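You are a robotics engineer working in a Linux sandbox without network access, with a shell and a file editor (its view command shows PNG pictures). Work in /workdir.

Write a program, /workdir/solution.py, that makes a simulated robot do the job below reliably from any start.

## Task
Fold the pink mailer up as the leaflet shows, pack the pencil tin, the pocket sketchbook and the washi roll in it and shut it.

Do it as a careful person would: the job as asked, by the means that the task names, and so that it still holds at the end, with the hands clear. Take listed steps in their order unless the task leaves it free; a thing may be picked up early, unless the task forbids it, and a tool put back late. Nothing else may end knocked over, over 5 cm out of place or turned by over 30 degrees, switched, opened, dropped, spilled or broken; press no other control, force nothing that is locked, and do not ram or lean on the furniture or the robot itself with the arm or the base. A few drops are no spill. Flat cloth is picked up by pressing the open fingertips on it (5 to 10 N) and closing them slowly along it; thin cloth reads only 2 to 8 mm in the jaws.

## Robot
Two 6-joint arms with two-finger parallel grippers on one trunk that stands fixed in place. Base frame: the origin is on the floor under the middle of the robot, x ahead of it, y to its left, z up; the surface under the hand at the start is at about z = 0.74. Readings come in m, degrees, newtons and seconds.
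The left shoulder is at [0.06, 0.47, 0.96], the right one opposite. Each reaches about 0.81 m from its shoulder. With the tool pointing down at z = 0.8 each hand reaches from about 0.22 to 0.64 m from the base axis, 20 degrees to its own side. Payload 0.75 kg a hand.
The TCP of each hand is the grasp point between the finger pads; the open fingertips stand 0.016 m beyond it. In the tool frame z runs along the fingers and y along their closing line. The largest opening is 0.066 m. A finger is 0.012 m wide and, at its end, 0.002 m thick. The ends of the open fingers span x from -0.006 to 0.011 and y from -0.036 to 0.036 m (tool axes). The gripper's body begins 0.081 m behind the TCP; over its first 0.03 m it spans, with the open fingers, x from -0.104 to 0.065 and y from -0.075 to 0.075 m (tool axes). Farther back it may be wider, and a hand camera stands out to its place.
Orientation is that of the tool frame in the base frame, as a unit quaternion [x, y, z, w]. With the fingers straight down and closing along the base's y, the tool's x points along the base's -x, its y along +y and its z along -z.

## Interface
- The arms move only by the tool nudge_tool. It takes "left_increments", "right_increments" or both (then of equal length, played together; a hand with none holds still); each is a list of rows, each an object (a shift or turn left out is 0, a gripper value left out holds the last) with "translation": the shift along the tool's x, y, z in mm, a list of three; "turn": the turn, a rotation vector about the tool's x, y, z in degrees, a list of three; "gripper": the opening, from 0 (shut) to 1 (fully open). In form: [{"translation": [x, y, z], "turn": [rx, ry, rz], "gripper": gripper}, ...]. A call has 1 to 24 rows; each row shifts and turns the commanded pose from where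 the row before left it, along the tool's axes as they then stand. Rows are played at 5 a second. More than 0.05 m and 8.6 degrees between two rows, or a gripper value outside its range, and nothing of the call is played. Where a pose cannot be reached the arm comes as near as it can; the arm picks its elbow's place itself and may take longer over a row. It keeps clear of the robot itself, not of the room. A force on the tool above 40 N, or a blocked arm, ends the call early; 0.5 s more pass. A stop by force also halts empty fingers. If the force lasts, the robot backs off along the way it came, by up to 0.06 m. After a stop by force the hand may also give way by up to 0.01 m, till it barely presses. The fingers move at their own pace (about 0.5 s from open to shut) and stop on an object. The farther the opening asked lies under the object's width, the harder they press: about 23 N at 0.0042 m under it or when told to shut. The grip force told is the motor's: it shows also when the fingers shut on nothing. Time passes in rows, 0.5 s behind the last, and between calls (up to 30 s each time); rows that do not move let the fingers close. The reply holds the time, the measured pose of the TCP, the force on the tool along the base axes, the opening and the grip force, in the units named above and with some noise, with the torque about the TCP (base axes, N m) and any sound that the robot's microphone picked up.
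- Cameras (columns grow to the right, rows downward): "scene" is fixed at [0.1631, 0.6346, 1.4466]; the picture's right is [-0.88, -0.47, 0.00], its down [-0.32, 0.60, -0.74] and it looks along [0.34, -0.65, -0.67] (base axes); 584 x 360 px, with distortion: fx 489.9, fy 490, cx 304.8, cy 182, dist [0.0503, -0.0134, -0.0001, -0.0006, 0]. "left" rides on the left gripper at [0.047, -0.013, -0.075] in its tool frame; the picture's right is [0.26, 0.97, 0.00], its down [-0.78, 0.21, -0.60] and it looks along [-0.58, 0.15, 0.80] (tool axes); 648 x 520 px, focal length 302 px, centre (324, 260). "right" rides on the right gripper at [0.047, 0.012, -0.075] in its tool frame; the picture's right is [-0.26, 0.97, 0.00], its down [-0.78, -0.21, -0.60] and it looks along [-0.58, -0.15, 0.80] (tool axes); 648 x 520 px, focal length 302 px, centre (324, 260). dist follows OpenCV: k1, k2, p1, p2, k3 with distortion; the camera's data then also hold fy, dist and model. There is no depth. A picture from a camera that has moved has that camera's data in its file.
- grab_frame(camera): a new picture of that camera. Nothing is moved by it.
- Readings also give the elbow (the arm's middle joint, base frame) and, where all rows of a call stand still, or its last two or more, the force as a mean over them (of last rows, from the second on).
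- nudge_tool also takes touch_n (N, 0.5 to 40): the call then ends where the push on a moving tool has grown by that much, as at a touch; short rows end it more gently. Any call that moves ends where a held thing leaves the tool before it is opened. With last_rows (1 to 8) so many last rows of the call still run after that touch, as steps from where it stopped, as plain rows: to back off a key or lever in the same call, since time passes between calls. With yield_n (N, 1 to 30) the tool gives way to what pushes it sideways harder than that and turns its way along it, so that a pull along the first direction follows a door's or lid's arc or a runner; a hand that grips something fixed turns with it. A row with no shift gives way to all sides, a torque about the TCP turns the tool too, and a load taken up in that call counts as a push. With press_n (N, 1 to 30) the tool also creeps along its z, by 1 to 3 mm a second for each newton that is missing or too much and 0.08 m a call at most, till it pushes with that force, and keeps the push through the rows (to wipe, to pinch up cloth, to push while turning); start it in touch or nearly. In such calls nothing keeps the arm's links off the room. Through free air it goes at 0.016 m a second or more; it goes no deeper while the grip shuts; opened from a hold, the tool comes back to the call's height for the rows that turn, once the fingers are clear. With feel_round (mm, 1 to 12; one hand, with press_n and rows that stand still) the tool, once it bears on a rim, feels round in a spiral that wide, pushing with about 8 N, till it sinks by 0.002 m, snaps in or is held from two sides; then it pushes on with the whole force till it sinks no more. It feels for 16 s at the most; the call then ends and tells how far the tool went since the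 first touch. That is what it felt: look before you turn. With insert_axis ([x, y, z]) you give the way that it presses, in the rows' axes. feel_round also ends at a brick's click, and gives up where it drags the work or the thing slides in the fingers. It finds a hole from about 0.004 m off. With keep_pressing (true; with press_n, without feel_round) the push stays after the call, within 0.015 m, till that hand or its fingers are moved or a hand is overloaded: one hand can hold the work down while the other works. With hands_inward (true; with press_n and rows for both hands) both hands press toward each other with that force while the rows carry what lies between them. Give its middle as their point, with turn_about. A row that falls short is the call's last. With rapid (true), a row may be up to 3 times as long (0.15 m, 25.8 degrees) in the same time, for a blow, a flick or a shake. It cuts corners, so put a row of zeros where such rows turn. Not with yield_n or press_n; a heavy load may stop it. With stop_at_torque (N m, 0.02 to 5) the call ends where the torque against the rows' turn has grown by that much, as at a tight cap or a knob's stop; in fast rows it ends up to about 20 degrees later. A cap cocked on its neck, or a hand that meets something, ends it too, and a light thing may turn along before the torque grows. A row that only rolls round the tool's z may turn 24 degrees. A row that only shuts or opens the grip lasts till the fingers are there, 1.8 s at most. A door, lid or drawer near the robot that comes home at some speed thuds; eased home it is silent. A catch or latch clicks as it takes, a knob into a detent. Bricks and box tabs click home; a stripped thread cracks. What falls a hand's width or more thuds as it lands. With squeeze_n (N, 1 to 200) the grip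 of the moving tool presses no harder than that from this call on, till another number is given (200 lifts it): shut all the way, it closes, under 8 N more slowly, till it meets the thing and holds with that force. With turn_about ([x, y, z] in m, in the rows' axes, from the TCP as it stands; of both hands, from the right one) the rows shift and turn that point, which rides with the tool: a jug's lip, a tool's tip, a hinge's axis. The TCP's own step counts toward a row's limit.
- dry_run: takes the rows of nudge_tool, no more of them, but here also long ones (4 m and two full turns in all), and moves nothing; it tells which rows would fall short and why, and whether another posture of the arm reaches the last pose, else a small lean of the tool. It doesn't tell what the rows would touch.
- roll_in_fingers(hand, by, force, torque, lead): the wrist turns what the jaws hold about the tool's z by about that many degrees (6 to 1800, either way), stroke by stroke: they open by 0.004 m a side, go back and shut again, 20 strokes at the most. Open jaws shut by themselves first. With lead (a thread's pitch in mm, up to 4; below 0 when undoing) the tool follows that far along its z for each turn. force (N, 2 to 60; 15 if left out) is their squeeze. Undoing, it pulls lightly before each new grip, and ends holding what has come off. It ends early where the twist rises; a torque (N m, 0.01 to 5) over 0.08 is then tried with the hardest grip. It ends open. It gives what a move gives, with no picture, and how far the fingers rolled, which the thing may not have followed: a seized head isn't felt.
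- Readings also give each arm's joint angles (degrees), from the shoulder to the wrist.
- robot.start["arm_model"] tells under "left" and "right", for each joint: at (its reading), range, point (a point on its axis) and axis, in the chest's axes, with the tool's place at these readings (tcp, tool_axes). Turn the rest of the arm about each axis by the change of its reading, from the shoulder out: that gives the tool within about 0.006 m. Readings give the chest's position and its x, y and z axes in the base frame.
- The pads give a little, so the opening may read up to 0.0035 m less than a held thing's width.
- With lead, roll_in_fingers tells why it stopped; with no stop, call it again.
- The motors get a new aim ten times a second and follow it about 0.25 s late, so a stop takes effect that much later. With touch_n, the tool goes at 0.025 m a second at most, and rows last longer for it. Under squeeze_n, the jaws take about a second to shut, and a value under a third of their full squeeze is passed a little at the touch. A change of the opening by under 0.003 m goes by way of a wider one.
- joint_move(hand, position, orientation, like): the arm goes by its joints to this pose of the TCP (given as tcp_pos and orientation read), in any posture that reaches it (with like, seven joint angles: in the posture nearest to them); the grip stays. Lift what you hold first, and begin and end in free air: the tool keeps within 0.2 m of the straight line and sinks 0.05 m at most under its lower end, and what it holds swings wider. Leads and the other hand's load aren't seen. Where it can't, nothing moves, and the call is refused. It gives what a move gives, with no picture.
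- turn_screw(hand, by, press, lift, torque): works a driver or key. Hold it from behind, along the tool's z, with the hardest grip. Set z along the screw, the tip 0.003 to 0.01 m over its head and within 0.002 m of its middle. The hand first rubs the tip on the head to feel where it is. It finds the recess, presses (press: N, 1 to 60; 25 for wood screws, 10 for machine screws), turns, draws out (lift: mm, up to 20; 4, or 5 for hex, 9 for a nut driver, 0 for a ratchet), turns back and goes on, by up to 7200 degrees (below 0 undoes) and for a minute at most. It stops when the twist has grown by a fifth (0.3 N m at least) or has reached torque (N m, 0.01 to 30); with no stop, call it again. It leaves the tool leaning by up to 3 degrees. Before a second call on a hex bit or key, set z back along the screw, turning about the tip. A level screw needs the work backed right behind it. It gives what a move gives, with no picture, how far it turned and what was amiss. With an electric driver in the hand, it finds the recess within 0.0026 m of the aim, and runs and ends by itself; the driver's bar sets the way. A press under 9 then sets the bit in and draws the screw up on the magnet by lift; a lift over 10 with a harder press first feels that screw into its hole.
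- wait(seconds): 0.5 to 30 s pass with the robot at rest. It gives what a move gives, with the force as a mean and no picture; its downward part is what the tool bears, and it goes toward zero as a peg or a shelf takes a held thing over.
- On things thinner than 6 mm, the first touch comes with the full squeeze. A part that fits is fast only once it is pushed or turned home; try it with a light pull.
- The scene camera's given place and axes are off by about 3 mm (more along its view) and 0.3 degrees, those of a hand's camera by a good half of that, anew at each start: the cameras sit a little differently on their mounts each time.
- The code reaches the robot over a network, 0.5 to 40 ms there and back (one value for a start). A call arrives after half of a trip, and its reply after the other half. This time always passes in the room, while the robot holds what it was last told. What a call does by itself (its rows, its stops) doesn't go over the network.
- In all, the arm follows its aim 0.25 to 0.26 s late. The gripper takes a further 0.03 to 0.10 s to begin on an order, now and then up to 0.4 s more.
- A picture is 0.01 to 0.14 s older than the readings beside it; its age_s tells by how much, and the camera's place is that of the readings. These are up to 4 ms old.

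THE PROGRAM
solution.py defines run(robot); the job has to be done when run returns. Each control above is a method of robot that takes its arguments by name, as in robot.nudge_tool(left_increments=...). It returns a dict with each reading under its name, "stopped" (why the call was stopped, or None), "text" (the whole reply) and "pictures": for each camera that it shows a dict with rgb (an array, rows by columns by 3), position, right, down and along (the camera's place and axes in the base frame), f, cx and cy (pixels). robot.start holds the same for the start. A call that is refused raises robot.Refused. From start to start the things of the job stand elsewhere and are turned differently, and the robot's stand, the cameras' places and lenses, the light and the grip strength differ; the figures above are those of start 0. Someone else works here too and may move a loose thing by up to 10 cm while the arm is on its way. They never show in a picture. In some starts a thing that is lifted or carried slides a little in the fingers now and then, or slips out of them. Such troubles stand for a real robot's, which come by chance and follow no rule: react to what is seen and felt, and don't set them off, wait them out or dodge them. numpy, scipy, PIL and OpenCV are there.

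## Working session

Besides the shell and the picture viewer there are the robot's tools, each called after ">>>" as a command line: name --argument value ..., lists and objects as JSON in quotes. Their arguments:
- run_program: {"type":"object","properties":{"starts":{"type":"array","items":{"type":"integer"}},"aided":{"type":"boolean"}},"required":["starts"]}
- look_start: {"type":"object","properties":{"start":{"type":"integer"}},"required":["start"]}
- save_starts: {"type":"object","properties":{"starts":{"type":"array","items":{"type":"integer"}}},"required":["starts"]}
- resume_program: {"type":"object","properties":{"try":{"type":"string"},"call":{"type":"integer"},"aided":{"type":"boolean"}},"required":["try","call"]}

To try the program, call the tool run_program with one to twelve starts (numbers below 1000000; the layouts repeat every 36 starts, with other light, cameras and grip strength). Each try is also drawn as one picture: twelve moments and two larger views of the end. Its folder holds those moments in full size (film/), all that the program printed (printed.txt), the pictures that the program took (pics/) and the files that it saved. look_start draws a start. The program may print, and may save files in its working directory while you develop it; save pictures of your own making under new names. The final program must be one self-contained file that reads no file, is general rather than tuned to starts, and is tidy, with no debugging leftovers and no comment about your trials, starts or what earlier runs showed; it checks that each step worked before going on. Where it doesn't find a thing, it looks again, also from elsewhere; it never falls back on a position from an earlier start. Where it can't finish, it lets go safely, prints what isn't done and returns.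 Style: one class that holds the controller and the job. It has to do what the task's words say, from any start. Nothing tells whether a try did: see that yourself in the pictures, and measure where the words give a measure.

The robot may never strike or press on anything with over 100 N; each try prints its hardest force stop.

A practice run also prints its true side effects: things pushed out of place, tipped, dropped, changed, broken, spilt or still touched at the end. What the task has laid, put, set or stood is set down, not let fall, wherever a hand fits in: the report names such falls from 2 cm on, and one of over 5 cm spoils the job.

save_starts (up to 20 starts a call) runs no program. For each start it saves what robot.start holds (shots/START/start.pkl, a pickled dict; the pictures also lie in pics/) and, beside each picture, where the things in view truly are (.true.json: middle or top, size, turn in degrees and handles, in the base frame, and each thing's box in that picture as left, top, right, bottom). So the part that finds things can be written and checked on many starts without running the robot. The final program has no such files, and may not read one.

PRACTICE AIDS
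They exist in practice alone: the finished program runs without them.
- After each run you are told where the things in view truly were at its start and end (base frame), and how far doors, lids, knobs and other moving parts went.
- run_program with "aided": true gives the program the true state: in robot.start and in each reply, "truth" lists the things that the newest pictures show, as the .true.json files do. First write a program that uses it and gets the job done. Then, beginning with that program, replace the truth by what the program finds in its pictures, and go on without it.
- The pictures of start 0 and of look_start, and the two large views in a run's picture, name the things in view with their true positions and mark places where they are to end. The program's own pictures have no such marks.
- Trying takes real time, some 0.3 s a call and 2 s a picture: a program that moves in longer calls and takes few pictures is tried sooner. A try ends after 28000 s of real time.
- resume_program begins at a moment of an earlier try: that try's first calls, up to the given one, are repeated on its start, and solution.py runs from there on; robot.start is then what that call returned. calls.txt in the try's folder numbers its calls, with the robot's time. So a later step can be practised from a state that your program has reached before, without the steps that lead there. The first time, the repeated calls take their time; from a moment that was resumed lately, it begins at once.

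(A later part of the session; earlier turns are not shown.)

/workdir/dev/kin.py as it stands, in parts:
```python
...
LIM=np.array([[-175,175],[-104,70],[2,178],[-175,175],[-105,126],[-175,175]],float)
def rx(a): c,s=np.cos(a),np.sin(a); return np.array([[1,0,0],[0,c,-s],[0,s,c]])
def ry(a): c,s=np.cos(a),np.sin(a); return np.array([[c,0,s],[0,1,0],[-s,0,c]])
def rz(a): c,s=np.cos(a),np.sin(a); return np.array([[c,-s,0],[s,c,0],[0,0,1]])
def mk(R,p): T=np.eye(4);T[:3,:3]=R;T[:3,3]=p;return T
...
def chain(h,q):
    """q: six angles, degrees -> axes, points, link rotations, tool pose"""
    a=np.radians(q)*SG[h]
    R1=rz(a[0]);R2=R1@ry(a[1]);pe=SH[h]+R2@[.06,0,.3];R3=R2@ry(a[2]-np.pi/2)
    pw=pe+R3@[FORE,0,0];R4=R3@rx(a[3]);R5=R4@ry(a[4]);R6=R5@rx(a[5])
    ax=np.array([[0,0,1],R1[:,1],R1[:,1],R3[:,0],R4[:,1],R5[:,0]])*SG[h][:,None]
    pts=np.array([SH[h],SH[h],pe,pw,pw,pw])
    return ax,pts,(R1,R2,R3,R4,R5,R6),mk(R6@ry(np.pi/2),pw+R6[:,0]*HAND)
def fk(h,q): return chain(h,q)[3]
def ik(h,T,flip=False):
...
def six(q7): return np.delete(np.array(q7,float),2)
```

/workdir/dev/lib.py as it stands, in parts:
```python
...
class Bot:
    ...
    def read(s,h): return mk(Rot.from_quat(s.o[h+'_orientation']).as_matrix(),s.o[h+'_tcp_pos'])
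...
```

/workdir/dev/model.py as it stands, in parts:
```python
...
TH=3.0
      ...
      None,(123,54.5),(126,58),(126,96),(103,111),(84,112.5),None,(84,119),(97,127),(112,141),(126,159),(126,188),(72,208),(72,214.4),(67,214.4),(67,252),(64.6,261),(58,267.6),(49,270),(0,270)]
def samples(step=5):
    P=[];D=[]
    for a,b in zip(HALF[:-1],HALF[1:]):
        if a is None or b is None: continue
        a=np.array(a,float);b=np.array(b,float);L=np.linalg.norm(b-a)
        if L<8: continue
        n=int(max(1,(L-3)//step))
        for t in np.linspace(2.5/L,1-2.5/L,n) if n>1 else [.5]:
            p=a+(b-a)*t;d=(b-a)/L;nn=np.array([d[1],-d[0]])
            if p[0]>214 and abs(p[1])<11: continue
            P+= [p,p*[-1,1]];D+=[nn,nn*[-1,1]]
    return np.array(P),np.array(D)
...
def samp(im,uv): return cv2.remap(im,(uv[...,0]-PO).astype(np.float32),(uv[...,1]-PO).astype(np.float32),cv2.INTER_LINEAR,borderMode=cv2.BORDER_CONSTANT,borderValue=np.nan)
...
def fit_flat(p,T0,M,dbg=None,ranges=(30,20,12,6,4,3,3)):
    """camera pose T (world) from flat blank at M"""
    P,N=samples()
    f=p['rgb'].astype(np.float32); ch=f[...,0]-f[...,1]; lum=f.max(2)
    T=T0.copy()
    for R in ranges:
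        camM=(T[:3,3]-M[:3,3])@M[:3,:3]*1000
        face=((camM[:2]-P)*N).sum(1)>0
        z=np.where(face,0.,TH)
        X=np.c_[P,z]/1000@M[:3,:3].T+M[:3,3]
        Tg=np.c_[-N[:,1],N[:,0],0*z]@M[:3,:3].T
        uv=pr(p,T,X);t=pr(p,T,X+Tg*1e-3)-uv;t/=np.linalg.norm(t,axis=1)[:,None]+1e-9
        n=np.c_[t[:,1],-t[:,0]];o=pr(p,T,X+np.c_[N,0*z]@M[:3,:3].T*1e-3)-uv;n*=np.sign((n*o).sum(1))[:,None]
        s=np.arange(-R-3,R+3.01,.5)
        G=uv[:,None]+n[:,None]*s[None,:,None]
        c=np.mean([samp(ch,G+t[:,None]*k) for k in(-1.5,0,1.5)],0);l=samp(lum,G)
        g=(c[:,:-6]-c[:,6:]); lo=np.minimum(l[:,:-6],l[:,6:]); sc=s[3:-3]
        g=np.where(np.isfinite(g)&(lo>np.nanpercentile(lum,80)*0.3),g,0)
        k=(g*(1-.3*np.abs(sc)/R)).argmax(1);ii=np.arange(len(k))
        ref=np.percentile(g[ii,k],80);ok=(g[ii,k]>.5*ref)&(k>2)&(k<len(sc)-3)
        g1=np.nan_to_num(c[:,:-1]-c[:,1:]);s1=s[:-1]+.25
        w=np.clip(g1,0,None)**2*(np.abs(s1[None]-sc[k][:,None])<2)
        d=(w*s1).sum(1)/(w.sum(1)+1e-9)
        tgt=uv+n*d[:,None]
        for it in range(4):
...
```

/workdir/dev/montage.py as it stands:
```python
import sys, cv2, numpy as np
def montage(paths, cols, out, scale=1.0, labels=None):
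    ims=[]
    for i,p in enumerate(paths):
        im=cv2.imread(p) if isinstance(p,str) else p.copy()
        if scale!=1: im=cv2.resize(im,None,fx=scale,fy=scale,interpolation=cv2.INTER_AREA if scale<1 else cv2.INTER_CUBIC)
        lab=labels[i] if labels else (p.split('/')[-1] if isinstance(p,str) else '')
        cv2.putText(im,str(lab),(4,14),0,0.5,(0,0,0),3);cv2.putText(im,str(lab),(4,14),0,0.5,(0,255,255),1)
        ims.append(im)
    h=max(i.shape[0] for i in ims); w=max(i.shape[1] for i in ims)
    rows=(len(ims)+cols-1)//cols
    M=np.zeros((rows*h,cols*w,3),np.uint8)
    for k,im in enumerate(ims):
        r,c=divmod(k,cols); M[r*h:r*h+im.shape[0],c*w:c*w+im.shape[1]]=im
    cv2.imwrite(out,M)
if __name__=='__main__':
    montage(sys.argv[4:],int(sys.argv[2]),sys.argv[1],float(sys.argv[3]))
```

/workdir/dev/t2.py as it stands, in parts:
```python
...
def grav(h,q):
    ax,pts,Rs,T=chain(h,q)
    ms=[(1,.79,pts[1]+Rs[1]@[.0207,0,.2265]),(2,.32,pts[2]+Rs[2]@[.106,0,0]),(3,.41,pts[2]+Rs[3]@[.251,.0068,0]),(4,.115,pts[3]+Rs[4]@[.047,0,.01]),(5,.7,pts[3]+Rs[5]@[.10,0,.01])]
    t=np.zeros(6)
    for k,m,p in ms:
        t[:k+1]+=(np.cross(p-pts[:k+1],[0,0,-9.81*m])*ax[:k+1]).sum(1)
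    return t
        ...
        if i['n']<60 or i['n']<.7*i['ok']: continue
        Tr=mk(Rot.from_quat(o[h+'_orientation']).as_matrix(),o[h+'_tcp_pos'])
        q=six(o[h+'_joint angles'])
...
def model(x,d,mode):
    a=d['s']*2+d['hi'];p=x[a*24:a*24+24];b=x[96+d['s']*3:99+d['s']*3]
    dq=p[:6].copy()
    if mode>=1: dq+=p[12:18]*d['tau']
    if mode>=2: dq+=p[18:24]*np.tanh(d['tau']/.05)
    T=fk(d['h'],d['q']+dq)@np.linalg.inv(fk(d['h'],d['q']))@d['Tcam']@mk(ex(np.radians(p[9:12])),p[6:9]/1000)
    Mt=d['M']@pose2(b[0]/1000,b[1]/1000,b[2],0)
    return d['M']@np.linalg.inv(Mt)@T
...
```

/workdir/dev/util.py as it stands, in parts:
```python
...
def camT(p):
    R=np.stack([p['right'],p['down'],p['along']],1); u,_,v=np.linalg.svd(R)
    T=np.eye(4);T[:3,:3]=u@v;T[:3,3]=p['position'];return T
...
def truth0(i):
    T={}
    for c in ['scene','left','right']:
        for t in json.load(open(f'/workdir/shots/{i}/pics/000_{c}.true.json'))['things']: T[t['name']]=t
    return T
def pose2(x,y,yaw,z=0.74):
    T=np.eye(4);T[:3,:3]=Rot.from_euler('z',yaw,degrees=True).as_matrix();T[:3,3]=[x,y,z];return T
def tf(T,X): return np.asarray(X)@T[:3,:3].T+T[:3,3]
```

```bash
cd /workdir; cat > dev/t3.py <<'EOF'
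import sys; sys.path.insert(0,'/workdir/dev')
from util import *; from model import *; from kin import *; import pickle, model as MD
# refine outline: per-segment offset and tilt with free camera poses
recs=[]
for st in (25,20):
    L=pickle.load(open(f'runs/004_start{st}/fit.pkl','rb'))
    m=truth0(st)['pink mailer'];M=pose2(*m['centre'][:2],m['yaw'])
    for r in L[1:]:
        if r['info']['n']>90: recs.append((r,M))
P,N=samples()
segs=[(np.array(a,float),np.array(b,float)) for a,b in zip(HALF[:-1],HALF[1:]) if a and b and np.hypot(a[0]-b[0],a[1]-b[1])>=8]
sid=[];tt=[]
for p in P:
    p=np.array([abs(p[0]),p[1]]);best=None
    for k,(a,b) in enumerate(segs):
        t=(p-a)@(b-a)/((b-a)@(b-a));d=np.linalg.norm(a+(b-a)*np.clip(t,0,1)-p)
        if best is None or d<best[0]: best=(d,k,t)
    sid.append(best[1]);tt.append(best[2])
sid=np.array(sid);tt=np.array(tt);K=len(segs)
ng=2*K+4
A=np.zeros((ng,ng));bb=np.zeros(ng)
for r,M in recs:
    i=r['info'];p=r['pic'];T=r['T'];z=i['z']
    def f(T,off=0,dz=0,zb=0):
        X=np.c_[P+N*off,z+dz*(z>0)+zb*(z==0)]/1000@M[:3,:3].T+M[:3,3];return pr(p,T,X)
    X=np.c_[P,z]/1000@M[:3,:3].T+M[:3,3];Tg=np.c_[-N[:,1],N[:,0],0*z]@M[:3,:3].T
    u=f(T);t=pr(p,T,X+Tg*1e-3)-u;t/=np.linalg.norm(t,axis=1)[:,None];n=np.c_[t[:,1],-t[:,0]];n*=np.sign(((f(T,1)-u)*n).sum(1))[:,None]
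    res=((i['tgt']-u)*n).sum(1);w=i['okm']/(1+(res/1.0)**2)**2
    Jc=np.zeros((len(P),6))
    for j in range(6):
        e=np.zeros(6);e[j]=1e-5;Jc[:,j]=((f(mk(ex(e[3:])@T[:3,:3],T[:3,3]+e[:3]))-u)*n).sum(1)/1e-5
    Jg=np.zeros((len(P),ng));g=((f(T,.01)-u)*n).sum(1)/.01
    Jg[np.arange(len(P)),2*sid]=g*(1-tt);Jg[np.arange(len(P)),2*sid+1]=g*tt
    Jg[:,-4]=((f(T,0,0,.01)-u)*n).sum(1)/.01;Jg[:,-3]=1;Jg[:,-2]=((u-[324,260])*n).sum(1)/100;Jg[:,-1]=((u-[324,260])*n).sum(1)*((u-[324,260])**2).sum(1)/302.5**2/100
    Hc=Jc.T@(Jc*w[:,None]);B=Jc.T@(Jg*w[:,None]);Hi=np.linalg.inv(Hc)
    A+=Jg.T@(Jg*w[:,None])-B.T@Hi@B;bb+=Jg.T@(w*res)-B.T@Hi@(Jc.T@(w*res))
x=np.linalg.solve(A+np.eye(ng)*1,bb)
for k,(a,b) in enumerate(segs): print(a,b,x[2*k:2*k+2].round(2))
print('bottom z, px bias, f%, k1%',x[-4:])
EOF
python3 dev/t3.py
python3 - <<'EOF'
import cv2,numpy as np
im=cv2.imread('/workdir/runs/003_start2/pics/020_right.png')
a=cv2.resize(im[220:330,520:648],None,fx=6,fy=6,interpolation=cv2.INTER_NEAREST)
im=cv2.imread('/workdir/runs/003_start2/pics/018_right.png')
b=cv2.resize(im[240:350,200:328],None,fx=6,fy=6,interpolation=cv2.INTER_NEAREST)
cv2.imwrite('/workdir/view/a.png',np.hstack([a,b]))
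EOF
```

```text
[  10. -114.] [  80. -114.] [0.23 0.16]
[  80.  -112.5] [ 103. -111.] [-0.22 -0.41]
[ 103. -111.] [126. -96.] [-0.59  0.81]
[126. -96.] [126. -58.] [1.05 1.04]
[126. -53.] [146.4 -53. ] [-0.14 -0.17]
[153.  -48.5] [215.  -46.5] [ 0.08 -0.71]
[215.  -46.5] [215.   46.5] [-1.03 -1.08]
[215.   46.5] [153.   48.5] [-0.58  0.25]
[146.4  53. ] [126.  53.] [-0.01  0.05]
[126.  58.] [126.  96.] [1.01 1.07]
[126.  96.] [103. 111.] [ 0.9  -0.42]
[103. 111.] [ 84.  112.5] [-0.18 -0.32]
[ 84. 119.] [ 97. 127.] [-0.35  0.48]
[ 97. 127.] [112. 141.] [0.51 0.48]
[112. 141.] [126. 159.] [ 0.28 -0.09]
[126. 159.] [126. 188.] [-0.24 -0.19]
[126. 188.] [ 72. 208.] [ 0.27 -0.32]
[ 67.  214.4] [ 67. 252.] [0.39 0.26]
[ 67. 252.] [ 64.6 261. ] [-0.17 -0.17]
[ 64.6 261. ] [ 58.  267.6] [-0.55 -0.55]
[ 58.  267.6] [ 49. 270.] [0.03 0.03]
[ 49. 270.] [  0. 270.] [0.52 0.65]
bottom z, px bias, f%, k1% [ 2.0115  0.0019 -0.0163 -0.0058]
```

View /workdir/view/a.png

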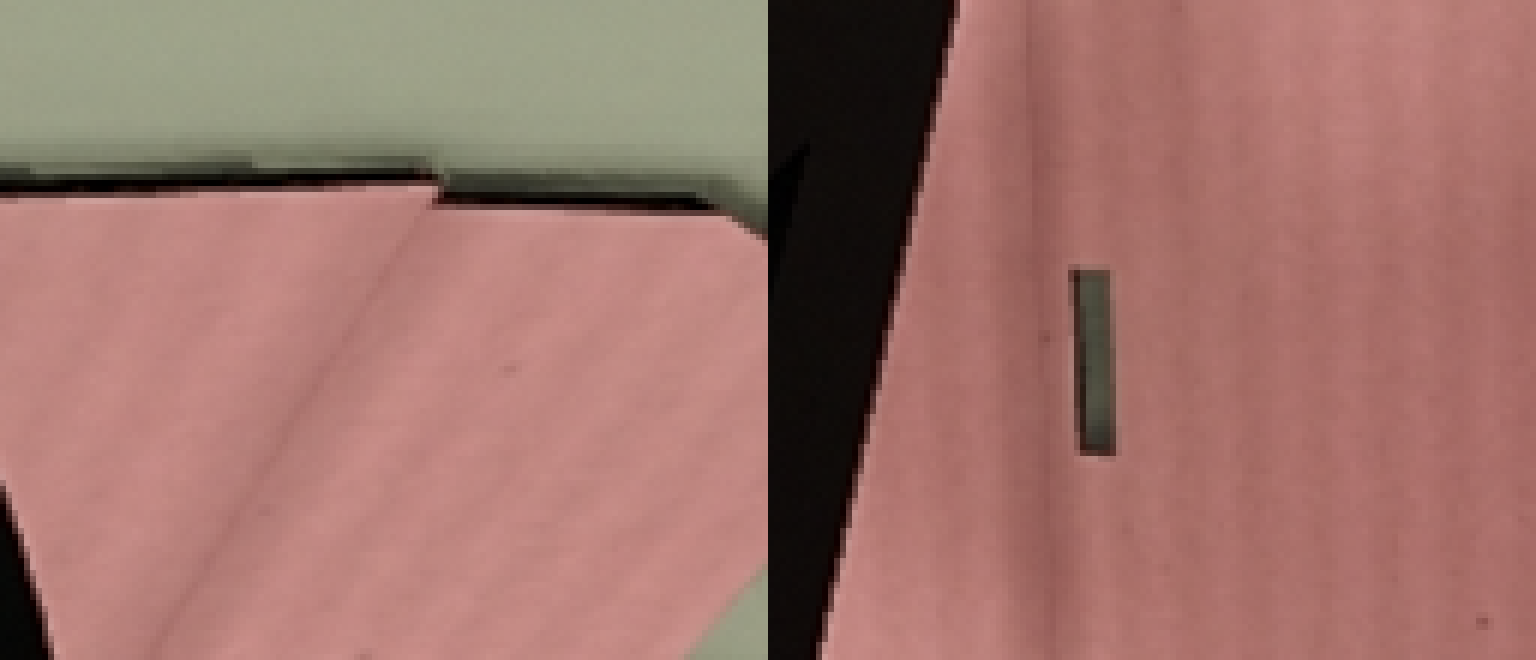

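```bash
cd /workdir; python3 - <<'EOF'
s=open('dev/model.py').read()
a=s.index('HALF=');b=s.index('def samples')
s=s[:a]+'''HALF=[(0,-104),(5,-105.4),(8.7,-109),(10,-114.3),(80,-114.3),(80,-112.4),(102.7,-110.7),(127.1,-96.3),(127.1,-58),(123,-54.5),
      None,(126,-53),(146.4,-53),(146.4,-48.5),(153,-48.7),(214,-45.9),(214,45.9),(153,48.7),(146.4,48.5),(146.4,53),(126,53),
      None,(123,54.5),(127.1,58),(127.1,96.3),(102.7,110.7),(84,112.2),None,(84,119.3),(97.3,126.6),(112.4,140.7),(125.8,159),(125.8,188.3),(72,207.7),(72,214.4),(67.3,214.4),(67.3,252),(64.4,261),(57.7,267.3),(49,270.5),(0,270.5)]
'''+s[b:]
s=s.replace("z=np.where(face,0.,TH)","z=np.full(len(P),TH)")
s=s.replace("lo=np.minimum(l[:,:-6],l[:,6:])","lo=np.minimum(l[:,:-6],np.nanmax([l[:,6:],samp(lum,G[:,6:]+n[:,None]*5)],0))")
open('dev/model.py','w').write(s)
EOF
python3 dev/t1.py 2>/dev/null | tail -5; python3 dev/t3.py | awk '{printf "%s | ", $0} END {print ""}'
cat > dev/t2b.py <<'EOF'
import sys; sys.path.insert(0,'/workdir/dev')
from t2 import *
def gn(f,x,it=4):
    for k in range(it):
        r=f(x);J=np.array([(f(x+1e-4*e)-r)/1e-4 for e in np.eye(len(x))]).T;w=1/(1+(r/3)**2)
        x=x-np.linalg.solve(J.T@(J*w[:,None]),J.T@(w*r))
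    return x
for mode in(0,1,2):
    x=gn(lambda x:res(x,mode),np.zeros(102),3)
    e=res(x,mode,True);print(mode,(res(x,mode)**2).sum(),np.sqrt((e**2).mean(0)))
    print(x[:96].reshape(4,24).round(2)[:,:12+6*mode]);print(x[96:])
    if mode==0: x0=x
import matplotlib; matplotlib.use('Agg'); import matplotlib.pyplot as plt
EOF
sed -i '$d' dev/t2b.py; python3 dev/t2b.py
```

```text
left 170 170 0.17 [5.3 4.3 3.4] [-0.2   1.9   0.29]
left 141 141 0.13 [5.3 3.2 2.2] [-0.55  2.    0.53]
left 135 135 0.21 [6.3 7.3 0.4] [0.3  1.78 0.97]
left 205 209 0.17 [6.1 4.5 3.1] [0.09 1.88 0.39]
left 174 175 0.22 [5.4 4.4 3.9] [-0.62  1.92  0.21]
[  10.  -114.3] [  80.  -114.3] [ 0.06 -0.01] | [  80.  -112.4] [ 102.7 -110.7] [-0.08  0.03] | [ 102.7 -110.7] [127.1 -96.3] [-0.09  0.14] | [127.1 -96.3] [127.1 -58. ] [0.12 0.1 ] | [126. -53.] [146.4 -53. ] [-0.07 -0.09] | [153.  -48.7] [214.  -45.9] [-0.03 -0.11] | [214.  -45.9] [214.   45.9] [-0.03 -0.09] | [214.   45.9] [153.   48.7] [-0.11 -0.02] | [146.4  53. ] [126.  53.] [-0.11 -0.04] | [127.1  58. ] [127.1  96.3] [0.07 0.09] | [127.1  96.3] [102.7 110.7] [ 0.13 -0.09] | [102.7 110.7] [ 84.  112.2] [ 0.05 -0.12] | [ 84.  119.3] [ 97.3 126.6] [0.05 0.05] | [ 97.3 126.6] [112.4 140.7] [ 0.25 -0.05] | [112.4 140.7] [125.8 159. ] [-0.06 -0.06] | [125.8 159. ] [125.8 188.3] [-0.01 -0.03] | [125.8 188.3] [ 72.  207.7] [ 0.13 -0.06] | [ 67.3 214.4] [ 67.3 252. ] [ 0.11 -0.07] | [ 67.3 252. ] [ 64.4 261. ] [-0.2 -0.2] | [ 64.4 261. ] [ 57.7 267.3] [-0.22 -0.22] | [ 57.7 267.3] [ 49.  270.5] [0.07 0.07] | [ 49.  270.5] [  0.  270.5] [0.18 0.29] | bottom z, px bias, f%, k1% [ 0.      0.1232 -0.0158  0.0061] | 
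88
0 214.01223590959574 [0.5574 0.4733 0.3472 0.0662 0.1033 0.0443]
[[ 0.95  0.35 -0.42 -1.13 -1.07 -0.9  -0.87  0.63  2.35 -0.04 -0.04 -0.03]
 [-1.22 -0.22  0.34  1.9   1.85  1.36  0.89  0.61  2.29  0.13  0.08 -0.  ]
 [ 0.14 -0.03  0.02  1.02 -1.63  2.27 -0.52  0.95  2.46 -0.17 -0.1  -0.04]
 [-1.2  -0.21  0.1   1.27  1.46  0.28  0.44 -0.78 -0.04 -0.11 -0.15 -0.12]]
[-0.7442 -0.0999  0.4936 -2.4604  2.0649  1.1028]
1 182.74581573845688 [0.6031 0.4664 0.3558 0.0677 0.112  0.0416]
[[ 0.96  0.21 -0.18 -1.13 -1.08 -0.89 -0.84  0.51  2.62 -0.04 -0.04 -0.03  0.    0.01 -0.05  0.1   0.11 -0.29]
 [-1.21 -0.25  0.23  1.9   1.84  1.37  0.89  0.61  2.26  0.13  0.08 -0.    0.    0.    0.04 -0.   -0.06  0.31]
 [ 0.16 -0.53  0.31  1.02 -1.69  2.32 -0.53  0.8   2.67 -0.16 -0.09 -0.03  0.    0.04 -0.    0.13  0.06 -0.32]
 [-1.13 -0.39  0.26  1.3   1.44  0.31  0.35 -0.91  0.17 -0.11 -0.14 -0.11  0.    0.02 -0.03  0.05 -0.06  0.06]]
[-0.7064 -0.2195  0.4979 -2.0989  1.1686  1.0588]
2 179.72759390980053 [0.5931 0.4639 0.3493 0.0698 0.1107 0.0396]
[[ 0.96  0.18 -0.16 -1.13 -1.09 -0.89 -0.83  0.53  2.57 -0.04 -0.04 -0.03  0.    0.01 -0.05  0.16  0.08  0.01  0.    0.02 -0.02 -0.02  0.   -0.06]
 [-1.21 -0.22  0.22  1.9   1.85  1.37  0.88  0.6   2.29  0.14  0.08 -0.    0.    0.    0.03  0.01 -0.16  0.01  0.   -0.02  0.02 -0.    0.02  0.04]
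 [ 0.16 -0.45  0.33  1.02 -1.69  2.33 -0.53  0.82  2.64 -0.16 -0.1  -0.03  0.    0.04 -0.02  0.12 -0.16 -0.01  0.   -0.05  0.04  0.    0.04 -0.05]
 [-1.13 -0.35  0.24  1.3   1.44  0.3   0.34 -0.92  0.2  -0.11 -0.14 -0.11  0.    0.02 -0.04  0.03 -0.07  0.03  0.   -0.04  0.03  0.01  0.    0.01]]
[-0.6794 -0.2267  0.4955 -2.0791  1.1886  1.0615]
```

```bash
cd /workdir; cat > dev/t4.py <<'EOF'
import sys; sys.path.insert(0,'/workdir/dev')
from t2 import *
rows=[]
for st in (25,20):
    L=pickle.load(open(f'runs/004_start{st}/log.pkl','rb'))
    for a,b in zip(L[1:-1],L[2:]):
        h=b['cam']
        if a['cam']!=h: continue
        T0=a['cmd'][h];T1=b['cmd'][h]
        v=rv(T0[:3,:3].T@T1[:3,:3])
        qs=[ik(h,mk(T0[:3,:3]@ex(v*t),T0[:3,3]+(T1[:3,3]-T0[:3,3])*t)) for t in (.7,.85,1)]
        if any(q is None for q in qs): continue
        q=six(b['o'][h+'_joint angles'])
        rows.append((st,h,q-qs[2],qs[2]-qs[1],qs[2]-qs[0],grav(h,q)))
for st in (25,20):
  for h in('left','right'):
    R=[r for r in rows if r[0]==st and r[1]==h]
    for j in range(6):
        e=np.array([r[2][j] for r in R]);d=np.array([r[3][j] for r in R]);d2=np.array([r[4][j] for r in R]);t=np.array([r[5][j] for r in R])
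        k=(np.abs(d2)>1.5)&(d*d2>0)
        A=np.c_[np.ones(k.sum()),t[k],np.sign(d[k]),np.sign(d[k])*np.abs(t[k])]
        if j in(0,5): A=A[:,[0,2]]
        x=np.linalg.lstsq(A,e[k],rcond=None)[0]
        print(st,h,j,k.sum(),x.round(3),'res',np.std(e[k]-A@x).round(2),'tau',t.min().round(2),t.max().round(2))
EOF
python3 dev/t4.py
```

```text
88
25 left 0 18 [-0.04   0.021] res 0.12 tau 0.0 0.0
25 left 1 17 [ 0.015  0.099  0.634 -0.185] res 0.2 tau 5.92 9.36
25 left 2 19 [-4.648  1.23   1.505 -0.477] res 0.35 tau 2.95 3.86
25 left 3 19 [-0.608 -1.804 -0.134 -1.518] res 0.23 tau -0.41 0.36
25 left 4 19 [ 0.041 -0.345 -0.022 -0.863] res 0.24 tau -0.28 0.35
25 left 5 21 [ 0.207 -0.18 ] res 0.24 tau -0.03 0.04
25 right 0 14 [-0.026 -0.023] res 0.1 tau 0.0 0.0
25 right 1 17 [-0.845  0.151 -0.131 -0.088] res 0.17 tau 4.06 9.35
25 right 2 20 [-2.449  0.672  1.078 -0.379] res 0.32 tau 3.3 3.9
25 right 3 16 [ 0.09  -0.664 -0.159  0.004] res 0.15 tau -0.44 0.36
25 right 4 15 [ 0.202 -0.596 -0.165 -0.246] res 0.28 tau -0.2 0.27
25 right 5 20 [ 0.091 -0.192] res 0.28 tau -0.04 0.03
20 left 0 16 [-0.019  0.042] res 0.13 tau 0.0 0.0
20 left 1 19 [ 0.088  0.104 -0.141 -0.072] res 0.23 tau 6.19 9.57
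20 left 2 18 [ 1.41  -0.546 -1.055  0.271] res 0.35 tau 3.29 3.91
20 left 3 19 [-0.729 -0.278 -0.07  -0.094] res 0.18 tau -0.4 0.38
20 left 4 19 [ 0.343  0.247  0.065 -0.112] res 0.28 tau -0.05 0.29
20 left 5 21 [ 0.195 -0.225] res 0.19 tau -0.03 0.04
20 right 0 17 [ 0.053 -0.008] res 0.22 tau 0.0 0.0
20 right 1 18 [-1.653  0.259 -0.969  0.004] res 0.25 tau 4.28 9.57
20 right 2 20 [ 1.642 -0.44  -2.222  0.513] res 0.59 tau 3.29 3.87
20 right 3 19 [-0.2   -0.517 -0.1    0.205] res 0.26 tau -0.43 0.37
20 right 4 18 [ 0.118 -0.201 -0.361  0.914] res 0.34 tau -0.12 0.39
20 right 5 19 [ 0.033 -0.088] res 0.43 tau -0.03 0.04
```

```bash
cd /workdir; cat > dev/lib.py <<'EOF'
import sys, time, pickle, os, json, numpy as np
sys.path.insert(0,'/workdir/dev')
from scipy.spatial.transform import Rotation as Rot
from kin import *
from util import camT, proj, pose2, tf
import model as MD
np.set_printoptions(precision=2,suppress=True,linewidth=200)
def rv(R): return Rot.from_matrix(R).as_rotvec()
def ex(v): return Rot.from_rotvec(v).as_matrix()
inv=np.linalg.inv
rad=np.radians
def unit(v): v=np.array(v,float); return v/np.linalg.norm(v)
DOWN=np.diag([-1.,1,-1])
HANDS=('left','right')
def grav(h,q):
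    ax,pts,Rs,T=chain(h,q)
    ms=[(1,.79,pts[1]+Rs[1]@[.0207,0,.2265]),(2,.32,pts[2]+Rs[2]@[.106,0,0]),(3,.41,pts[2]+Rs[3]@[.251,.0068,0]),(4,.115,pts[3]+Rs[4]@[.047,0,.01]),(5,.7,pts[3]+Rs[5]@[.10,0,.01])]
    t=np.zeros(6)
    for k,m,p in ms: t[:k+1]+=(np.cross(p-pts[:k+1],[0,0,-9.81*m])*ax[:k+1]).sum(1)
    return t
def between(A,B,t): return mk(A[:3,:3]@ex(rv(A[:3,:3].T@B[:3,:3])*t),A[:3,3]+(B[:3,3]-A[:3,3])*t)
class Bot:
    def __init__(s,robot,resume=None):
        s.r=robot; s.o=robot.start; s.log=[]; s.trace=[]; s.f=open('out.txt','w',buffering=1)
        s.cmd={h:s.read(h) for h in HANDS}
        s.n=0; s.dq={h:np.zeros(6) for h in HANDS}; s.mount={h:np.eye(4) for h in HANDS}; s.views=[]
        s.grip={h:1. for h in HANDS}
        if resume:
            s.__dict__.update(pickle.load(open(f'/workdir/runs/{resume[0]}/state{resume[1]}.pkl','rb')))
    def say(s,*a): print(s.n,*a,file=s.f)
    def mark(s,name=''):
        pickle.dump({k:v for k,v in s.__dict__.items() if k not in('r','o','log','trace','f')},open(f'state{s.n}.pkl','wb')); s.say('MARK',name)
    def read(s,h): return mk(Rot.from_quat(s.o[h+'_orientation']).as_matrix(),s.o[h+'_tcp_pos'])
    def q(s,h): return six(s.o[h+'_joint angles'])
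    def pose(s,h):
        q=s.q(h); return fk(h,q+s.dq[h])@inv(fk(h,q))@s.read(h)
    def send(s,paths,grips={},**kw):
        n=max(len(p) for p in paths.values())
        for i in range(0,n,24):
            a={}
            for h,P in paths.items():
                rows=[]
                for k in range(i,min(n,i+24)):
                    T=P[min(k,len(P)-1)];D=inv(s.cmd[h])@T;s.cmd[h]=T
                    r={'translation':(D[:3,3]*1000).tolist(),'turn':np.degrees(rv(D[:3,:3])).tolist()}
                    if grips.get(h) is not None: r['gripper']=s.grip[h]=float(grips[h])
                    rows.append(r)
                a[h+'_increments']=rows
            s.o=s.r.nudge_tool(**a,**kw); s.n+=1
            s.trace.append({'n':s.n,'o':{k:v for k,v in s.o.items() if k not in('pictures','truth')},'cmd':dict(s.cmd),'paths':{h:P[i:i+24] for h,P in paths.items()}})
            if s.o['stopped']: s.say('STOP',s.o['stopped']); raise RuntimeError('stopped '+s.o['stopped'])
    def jpath(s,h,T):
        q0=ik(h,s.cmd[h]);q1=ik(h,T)
        n=1
        while True:
            P=[s.cmd[h]]+[fk(h,q0+(q1-q0)*(i+1)/n) for i in range(n)]
            if all(np.linalg.norm(a[:3,3]-b[:3,3])<.045 and np.linalg.norm(rv(a[:3,:3].T@b[:3,:3]))<rad(8.3) for a,b in zip(P,P[1:])): return P[1:]
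            n+=1
    def pic(s,c):
        o=s.r.grab_frame(camera=c); s.n+=1
        s.truth={t['name'].replace('pink mailer ',''):t for t in o.get('truth',[])}
        rec={'n':s.n,'cam':c,'pic':o['pictures'][c],'o':{k:v for k,v in s.o.items() if k not in('pictures','text','truth')},'truth':s.truth,'cmd':dict(s.cmd),'pose':{h:s.pose(h) for h in HANDS}}
        s.log.append(rec)
        return o['pictures'][c]
    def campose(s,h,p,q=None,dq=None,mount=None):
        q=s.q(h) if q is None else q
        return fk(h,q+(s.dq[h] if dq is None else dq))@inv(fk(h,q))@camT(p)@(s.mount[h] if mount is None else mount)
    def view(s,h):
        p=s.pic(h);T,i=MD.fit_flat(p,s.campose(h,p),s.M)
        if i['n']>50 and i['n']>.8*i['ok']:
            C=inv(i['H'])*.25+np.diag(np.r_[[.0002]*3,[.0005]*3]**2)
            s.views.append(dict(h=h,q=s.q(h),p={k:v for k,v in p.items() if k!='rgb'},T=T,M=s.M.copy(),W=np.linalg.cholesky(inv(C)).T))
        s.say('view',h,i['n'],i['ok'],i['rms'])
        s.solve()
    def solve(s):
        sig=np.r_[np.tile(np.r_[1.2,.3,.3,2,2,2,[1.2,1.2,2],[.17]*3],2),2,2,1.]
        def un(x): return {h:(x[k*12:k*12+6],mk(ex(rad(x[k*12+9:k*12+12])),x[k*12+6:k*12+9]/1000)) for k,h in enumerate(HANDS)},s.M0@pose2(x[24]/1000,x[25]/1000,x[26],0)
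        def f(x):
            A,M=un(x);out=[x/sig]
            for v in s.views:
                T=v['M']@inv(M)@s.campose(v['h'],v['p'],v['q'],*A[v['h']])
                out.append(v['W']@np.r_[v['T'][:3,3]-T[:3,3],rv(v['T'][:3,:3]@T[:3,:3].T)])
            return np.concatenate(out)
        x=np.zeros(27)
        for k in range(3):
            r=f(x);J=np.array([(f(x+1e-4*e)-r)/1e-4 for e in np.eye(27)]).T;x=x-np.linalg.lstsq(J,r,rcond=None)[0]
        A,s.M=un(x);s.x=x;s.chi=(f(x)**2).sum()
        for h in HANDS: s.dq[h],s.mount[h]=A[h]
    def calibrate(s):
        tr={t['name']:t for t in s.r.start['truth']}
        m=tr['pink mailer']; s.M0=s.M=pose2(*m['centre'][:2],m['yaw'])
        for h in HANDS[::-1]:
            other='left' if h=='right' else 'right'
            sg=1 if other=='left' else -1
            s.send({other:s.jpath(other,mk(DOWN,[0.33,0.36*sg,1.0]))})
            Tc=inv(mk(Rot.from_quat(s.r.start[h+'_orientation']).as_matrix(),s.r.start[h+'_tcp_pos']))@camT(s.r.start['pictures'][h])
            for yaw,pit,rol,dist,tg in((0,25,0,.3,(0,.05)),(70,20,20,.24,(0,0)),(20,0,-25,.2,(0,.1)),(-60,35,0,.22,(0,.1)),(-30,20,35,.17,(0,0))):
                R=rz(rad(yaw*sg))@ry(rad(pit))@rx(rad(rol*sg))@DOWN
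                d=unit((R@Tc[:3,:3])@[0,-0.25,1])
                T=mk(R,tf(s.M,[*tg,0])-d*dist-R@Tc[:3,3]);q=ik(h,T)
                if q is None or (q<LIM[:,0]+5).any() or (q>LIM[:,1]-5).any() or q[4]<15: s.say('skip',q);continue
                P=s.jpath(h,T);s.send({h:P+P[-1:]});s.view(h)
        s.say('calib',s.x[:12],s.x[12:24],s.x[24:],s.chi)
    def save(s): pickle.dump(s.log,open('log.pkl','wb'));pickle.dump(s.trace,open('trace.pkl','wb'))
EOF
cat > solution.py <<'EOF'
import sys; sys.path.insert(0,'/workdir/dev')
from lib import *
def run(robot):
    b=Bot(robot)
    try:
        b.calibrate(); b.mark('calibrated')
        b.send({'left':b.jpath('left',mk(DOWN,[0.33,0.3,1.0]))})
        # finger pictures
        T=mk(ry(rad(25))@DOWN,[0.36,-0.08,0.83]);b.send({'right':b.jpath('right',T)})
        for g in(1,.7,.4,.15,0):
            b.send({'right':[T]*4},{'right':g});b.pic('right');b.say('gap',g,b.o['right_finger_gap'])
        # tracking
        T=mk(rx(rad(20))@DOWN,[0.36,-0.1,0.80]);b.send({'right':b.jpath('right',T)})
        for ax in(2,0,1):
            for sg,n in((1,10),(-1,20),(1,10)):
                for k in range(n):
                    T=T.copy();T[ax,3]+=sg*.002;b.send({'right':[T]})
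        # side views of the right gripper
        for g in(1,0):
          for yaw in(0,90):
            T=mk(rz(rad(yaw))@DOWN,[0.36,-0.10,0.83]);b.send({'right':b.jpath('right',T)+[T]*3},{'right':g})
            R=rx(rad(-25))@rz(rad(-90))@DOWN
            L=mk(R,[0.36,0.10,0.90]);b.send({'left':b.jpath('left',L)+[L]*2});b.pic('left')
    finally: b.save()
EOF
```

```text
(no output)
```

>>> run_program --starts '[25]' --aided true

```text
start 25: the program ran to its end; ended at 139 s after 155 calls; force stops 0; side effects: none; picture: runs/005_start25/film.png
truly, at the start (base frame, m): pink mailer middle [0.337, -0.049, 0.741], turned -84.0 degrees; pencil tin middle [0.524, 0.239, 0.754], turned -85.0 degrees; pink mailer inside top [0.341, -0.049, 0.743], turned -84.0 degrees; pocket sketchbook middle [0.37, 0.239, 0.754], turned -6.0 degrees; washi roll middle [0.448, 0.239, 0.754], turned -90.0 degrees; pink mailer back wall middle [0.419, -0.041, 0.741], turned to -0.0 degrees (shut 90.0, open 0.0); pink mailer front wall middle [0.254, -0.058, 0.741], turned to 0.0 degrees (shut 90.0, open 0.0); pink mailer left outer wall middle [0.325, 0.065, 0.741], turned to -0.0 degrees (shut 90.0, open 0.0); pink mailer right outer wall middle [0.348, -0.164, 0.741], turned to -0.0 degrees (shut 90.0, open 0.0); pink mailer left back ear middle [0.408, 0.061, 0.741], turned to 0.0 degrees (shut 90.0, open 0.0); pink mailer right back ear middle [0.428, -0.143, 0.741], turned to 0.0 degrees (shut 90.0, open 0.0); pink mailer left front ear middle [0.245, 0.044, 0.741], turned to -0.0 degrees (shut 90.0, open 0.0); pink mailer right front ear middle [0.266, -0.16, 0.741], turned to -0.0 degrees (shut 90.0, open 0.0); order board middle [0.448, 0.239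, 0.745], turned -90.0 degrees; pink mailer left wall top middle [0.322, 0.1, 0.741], turned to -0.0 degrees (shut 90.0, open 0.0); pink mailer lid middle [0.5, -0.033, 0.741], turned to -0.0 degrees (shut 90.0, open 0.0)
truly, at the end (base frame, m): pink mailer middle [0.337, -0.049, 0.741], turned -84.0 degrees; pencil tin middle [0.524, 0.239, 0.754], turned -85.0 degrees; pink mailer inside top [0.341, -0.049, 0.743], turned -84.0 degrees; pocket sketchbook middle [0.37, 0.239, 0.754], turned -6.0 degrees; washi roll middle [0.448, 0.239, 0.754], turned -90.0 degrees; pink mailer right outer wall middle [0.348, -0.164, 0.741], turned to -0.0 degrees (shut 90.0, open 0.0); pink mailer back wall middle [0.419, -0.041, 0.741], turned to -0.0 degrees (shut 90.0, open 0.0); pink mailer right back ear middle [0.428, -0.143, 0.741], turned to 0.0 degrees (shut 90.0, open 0.0); pink mailer right wall top middle [0.352, -0.199, 0.741], turned to -0.0 degrees (shut 90.0, open 0.0); pink mailer front wall middle [0.254, -0.058, 0.741], turned to 0.0 degrees (shut 90.0, open 0.0); pink mailer right front ear middle [0.266, -0.16, 0.741], turned to -0.0 degrees (shut 90.0, open 0.0); pink mailer left wall top middle [0.322, 0.1, 0.741], turned to -0.0 degrees (shut 90.0, open 0.0); pink mailer right inner wall middle [0.355, -0.232, 0.741], turned to -0.0 degrees (shut 90.0, open 0.0); pink mailer left inner wall middle [0.318, 0.133, 0.741], turned to -0.0 degrees (shut 90.0, open 0.0); pink mailer left outer wall middle [0.325, 0.065, 0.741], turned to -0.0 degrees (shut 90.0, open 0.0); pink mailer left back ear middle [0.408, 0.061, 0.741], turned to 0.0 degrees (shut 90.0, open 0.0)
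truly, parts that move: pink mailer back wall turns from 90 (shut) to 0 (open) degrees: -0 at the start, -0 to -0 on the way, -0 at the end; pink mailer front wall turns from 90 (shut) to 0 (open) degrees: 0 at the start, 0 to 0 on the way, 0 at the end; pink mailer left outer wall turns from 90 (shut) to 0 (open) degrees: -0 at the start, -0 to -0 on the way, -0 at the end; pink mailer right outer wall turns from 90 (shut) to 0 (open) degrees: -0 at the start, -0 to -0 on the way, -0 at the end; pink mailer left back ear turns from 90 (shut) to 0 (open) degrees: 0 at the start, 0 to 0 on the way, 0 at the end; pink mailer right back ear turns from 90 (shut) to 0 (open) degrees: 0 at the start, 0 to 0 on the way, 0 at the end; pink mailer left front ear turns from 90 (shut) to 0 (open) degrees: -0 at the start, -0 to -0 on the way, -0 at the end; pink mailer right front ear turns from 90 (shut) to 0 (open) degrees: -0 at the start, -0 to -0 on the way, -0 at the end
/workdir/dev/model.py:48: RuntimeWarning: All-NaN axis encountered
  g=(c[:,:-6]-c[:,6:]); lo=np.minimum(l[:,:-6],np.nanmax([l[:,6:],samp(lum,G[:,6:]+n[:,None]*5)],0)); sc=s[3:-3]
```

```bash
cd /workdir; cat runs/005_start25/out.txt; cat > dev/sheet.py <<'EOF'
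import sys,glob,cv2,re
sys.path.insert(0,'/workdir/dev')
from montage import montage
# sheet.py RUN cols scale [from [to]] [cam]
run=sorted(glob.glob(f'/workdir/runs/{sys.argv[1]}*'))[-1]
cols=int(sys.argv[2]);sc=float(sys.argv[3]);lo=int(sys.argv[4]) if len(sys.argv)>4 else 1;hi=int(sys.argv[5]) if len(sys.argv)>5 else 99999
cam=sys.argv[6] if len(sys.argv)>6 else ''
fs=sorted(glob.glob(run+'/pics/*.png'),key=lambda f:int(f.split('/')[-1].split('_')[0]))
fs=[f for f in fs if lo<=int(f.split('/')[-1].split('_')[0])<=hi and cam in f.split('/')[-1]]
montage(fs,cols,'/workdir/view/a.png',sc)
print(len(fs))
EOF
ls runs/005_start25/pics/*.png | xargs -n1 basename | tr '\n' ' '; python3 dev/sheet.py 005 3 0.9 23
```

```text
1 skip None
1 skip None
1 skip None
3 view right 133 133 0.17807827008999355
5 view right 95 95 0.17442172969614922
6 skip None
6 skip None
6 skip None
8 view left 124 127 0.14228901344021688
10 view left 86 86 0.19613456385832842
10 calib [ -0.02   0.14  -0.25   1.9    2.03   2.33 -11.56   6.54   7.93  -0.43   0.22   0.34] [-0.1  -0.03  0.04 -1.14 -1.02 -1.11 -1.51  1.04  3.21 -0.06  0.01  0.03] [ 6.97  4.88 -0.44] 495.97780559896034
10 MARK calibrated
14 gap 1 0.066
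16 gap 0.7 0.0461
18 gap 0.4 0.0258
20 gap 0.15 0.0098
22 gap 0 0.0002
000_left.png 000_right.png 000_scene.png 003_right.png 006_right.png 010_left.png 012_left.png 017_right.png 020_right.png 022_right.png 024_right.png 026_right.png 168_left.png 172_left.png 175_left.png 179_left.png 6
```

View /workdir/view/a.png

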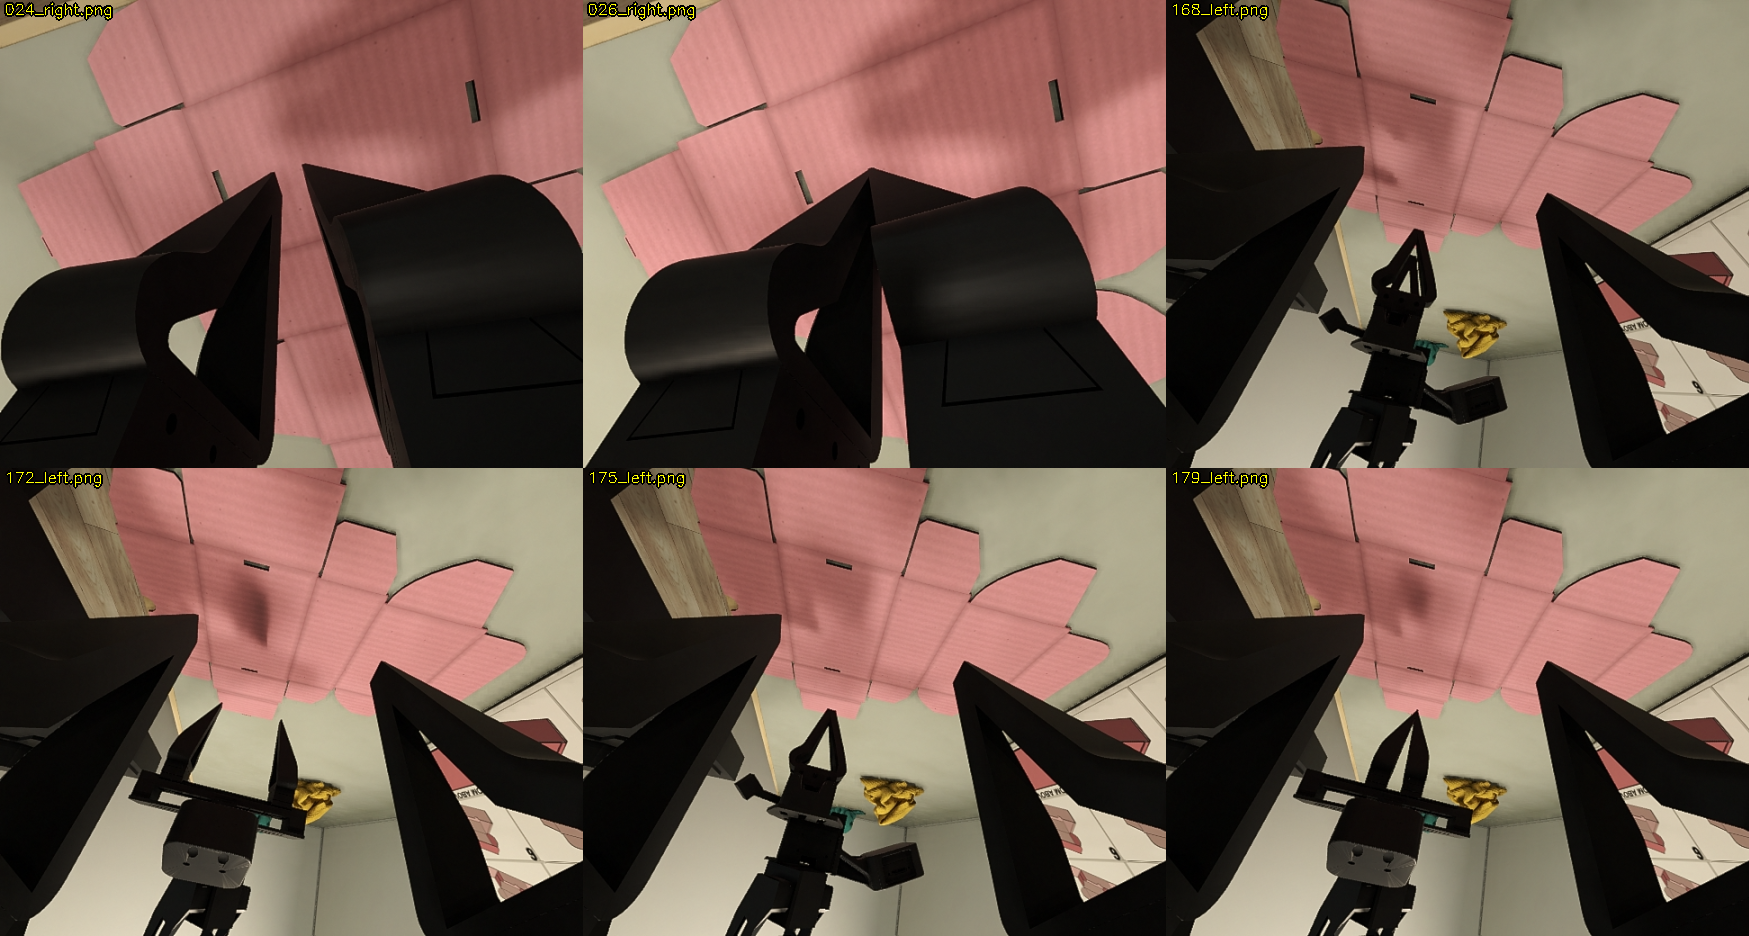

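```bash
cd /workdir; cat > dev/t5.py <<'EOF'
import sys,warnings; sys.path.insert(0,'/workdir/dev'); warnings.simplefilter('ignore')
from lib import *; import cv2
from montage import montage
L=pickle.load(open('runs/005_start25/log.pkl','rb'))
M=pose2(.337,-.049,-84)@pose2(-.0007,-.0001,.49,0)
dq={'right':np.array([0.95,0.35,-0.42,-1.13,-1.07,-0.9]),'left':np.array([-1.22,-0.22,0.34,1.9,1.85,1.36])}
mt={'right':mk(ex(rad([-.04,-.04,-.03])),np.array([-.87,.63,2.35])/1000),'left':mk(ex(rad([.13,.08,0])),np.array([.89,.61,2.29])/1000)}
def cam(r):
    h=r['cam'];q=six(r['o'][h+'_joint angles']);return fk(h,q+dq[h])@inv(fk(h,q))@camT(r['pic'])@mt[h]
def tool(r,h):
    o=r['o'];q=six(o[h+'_joint angles']);return fk(h,q+dq[h])@inv(fk(h,q))@mk(Rot.from_quat(o[h+'_orientation']).as_matrix(),o[h+'_tcp_pos'])
if __name__=='__main__':
  for r in L:
    T0=cam(r);T,i=MD.fit_flat(r['pic'],T0,M,ranges=(8,4,3,3));r['T']=T
    print(r['n'],r['cam'],i['n'],i['ok'],(T[:3,3]-T0[:3,3])*1000,np.degrees(rv(T[:3,:3]@T0[:3,:3].T)),r['pic']['age_s'])
  ims=[]
  s=5
  for r,(ax,off) in zip(L[-4:],((0,.036),(1,0),(0,.003),(1,0))):
    a=np.arange(-70,70,1/s)/1000;z=np.arange(-110,25,1/s)/1000
    X=np.zeros((len(z),len(a),3));X[...,ax]=a[None];X[...,1-ax]=off;X[...,2]=z[:,None]
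    uv=(MD.pr(r['pic'],cam(r),tf(tool(r,'right'),X))-.5).astype(np.float32)
    im=cv2.remap(r['pic']['rgb'][:,:,::-1],uv[...,0],uv[...,1],cv2.INTER_CUBIC)
    im=(255*(im/255.)**.5).astype(np.uint8)
    for k in range(-60,70,10): cv2.line(im,((k+70)*s,0),((k+70)*s,2000),(255,255,0) if k else (0,0,255),1)
    for k in range(-100,30,10): cv2.line(im,(0,(k+110)*s),(2000,(k+110)*s),(255,255,0) if k else (0,0,255),1)
    ims.append(im)
  montage(ims,2,'view/a.png')
EOF
python3 dev/t5.py
```

```text
3 right 133 133 [-0.08  0.17  0.64] [-0.02 -0.1   0.04] 0.046
5 right 95 95 [ 0.38  0.06 -0.05] [-0.02 -0.04  0.01] 0.046
8 left 125 128 [-2.81  1.96 -9.55] [0.93 0.84 0.01] 0.039
10 left 86 86 [ 0.13 -0.33  0.32] [0.15 0.03 0.08] 0.038
14 right 89 90 [0.32 0.42 0.17] [-0.08 -0.07 -0.03] 0.053
16 right 75 76 [0.54 0.51 0.36] [-0.1  -0.04 -0.07] 0.026
18 right 61 64 [0.66 0.63 0.44] [-0.1  -0.02 -0.07] 0.032
20 right 51 52 [0.46 0.5  0.27] [-0.12 -0.09 -0.04] 0.039
22 right 57 58 [0.3  0.34 0.16] [-0.11 -0.14 -0.05] 0.045
146 left 166 166 [ 0.35 -0.09 -0.06] [-0.04  0.06 -0.  ] 0.036
149 left 168 172 [ 0.2  -0.25 -0.15] [-0.03  0.07 -0.01] 0.038
152 left 168 168 [ 0.19 -0.17 -0.11] [-0.05  0.06 -0.01] 0.039
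155 left 169 170 [ 0.18  0.06 -0.02] [-0.05  0.05 -0.  ] 0.041
```

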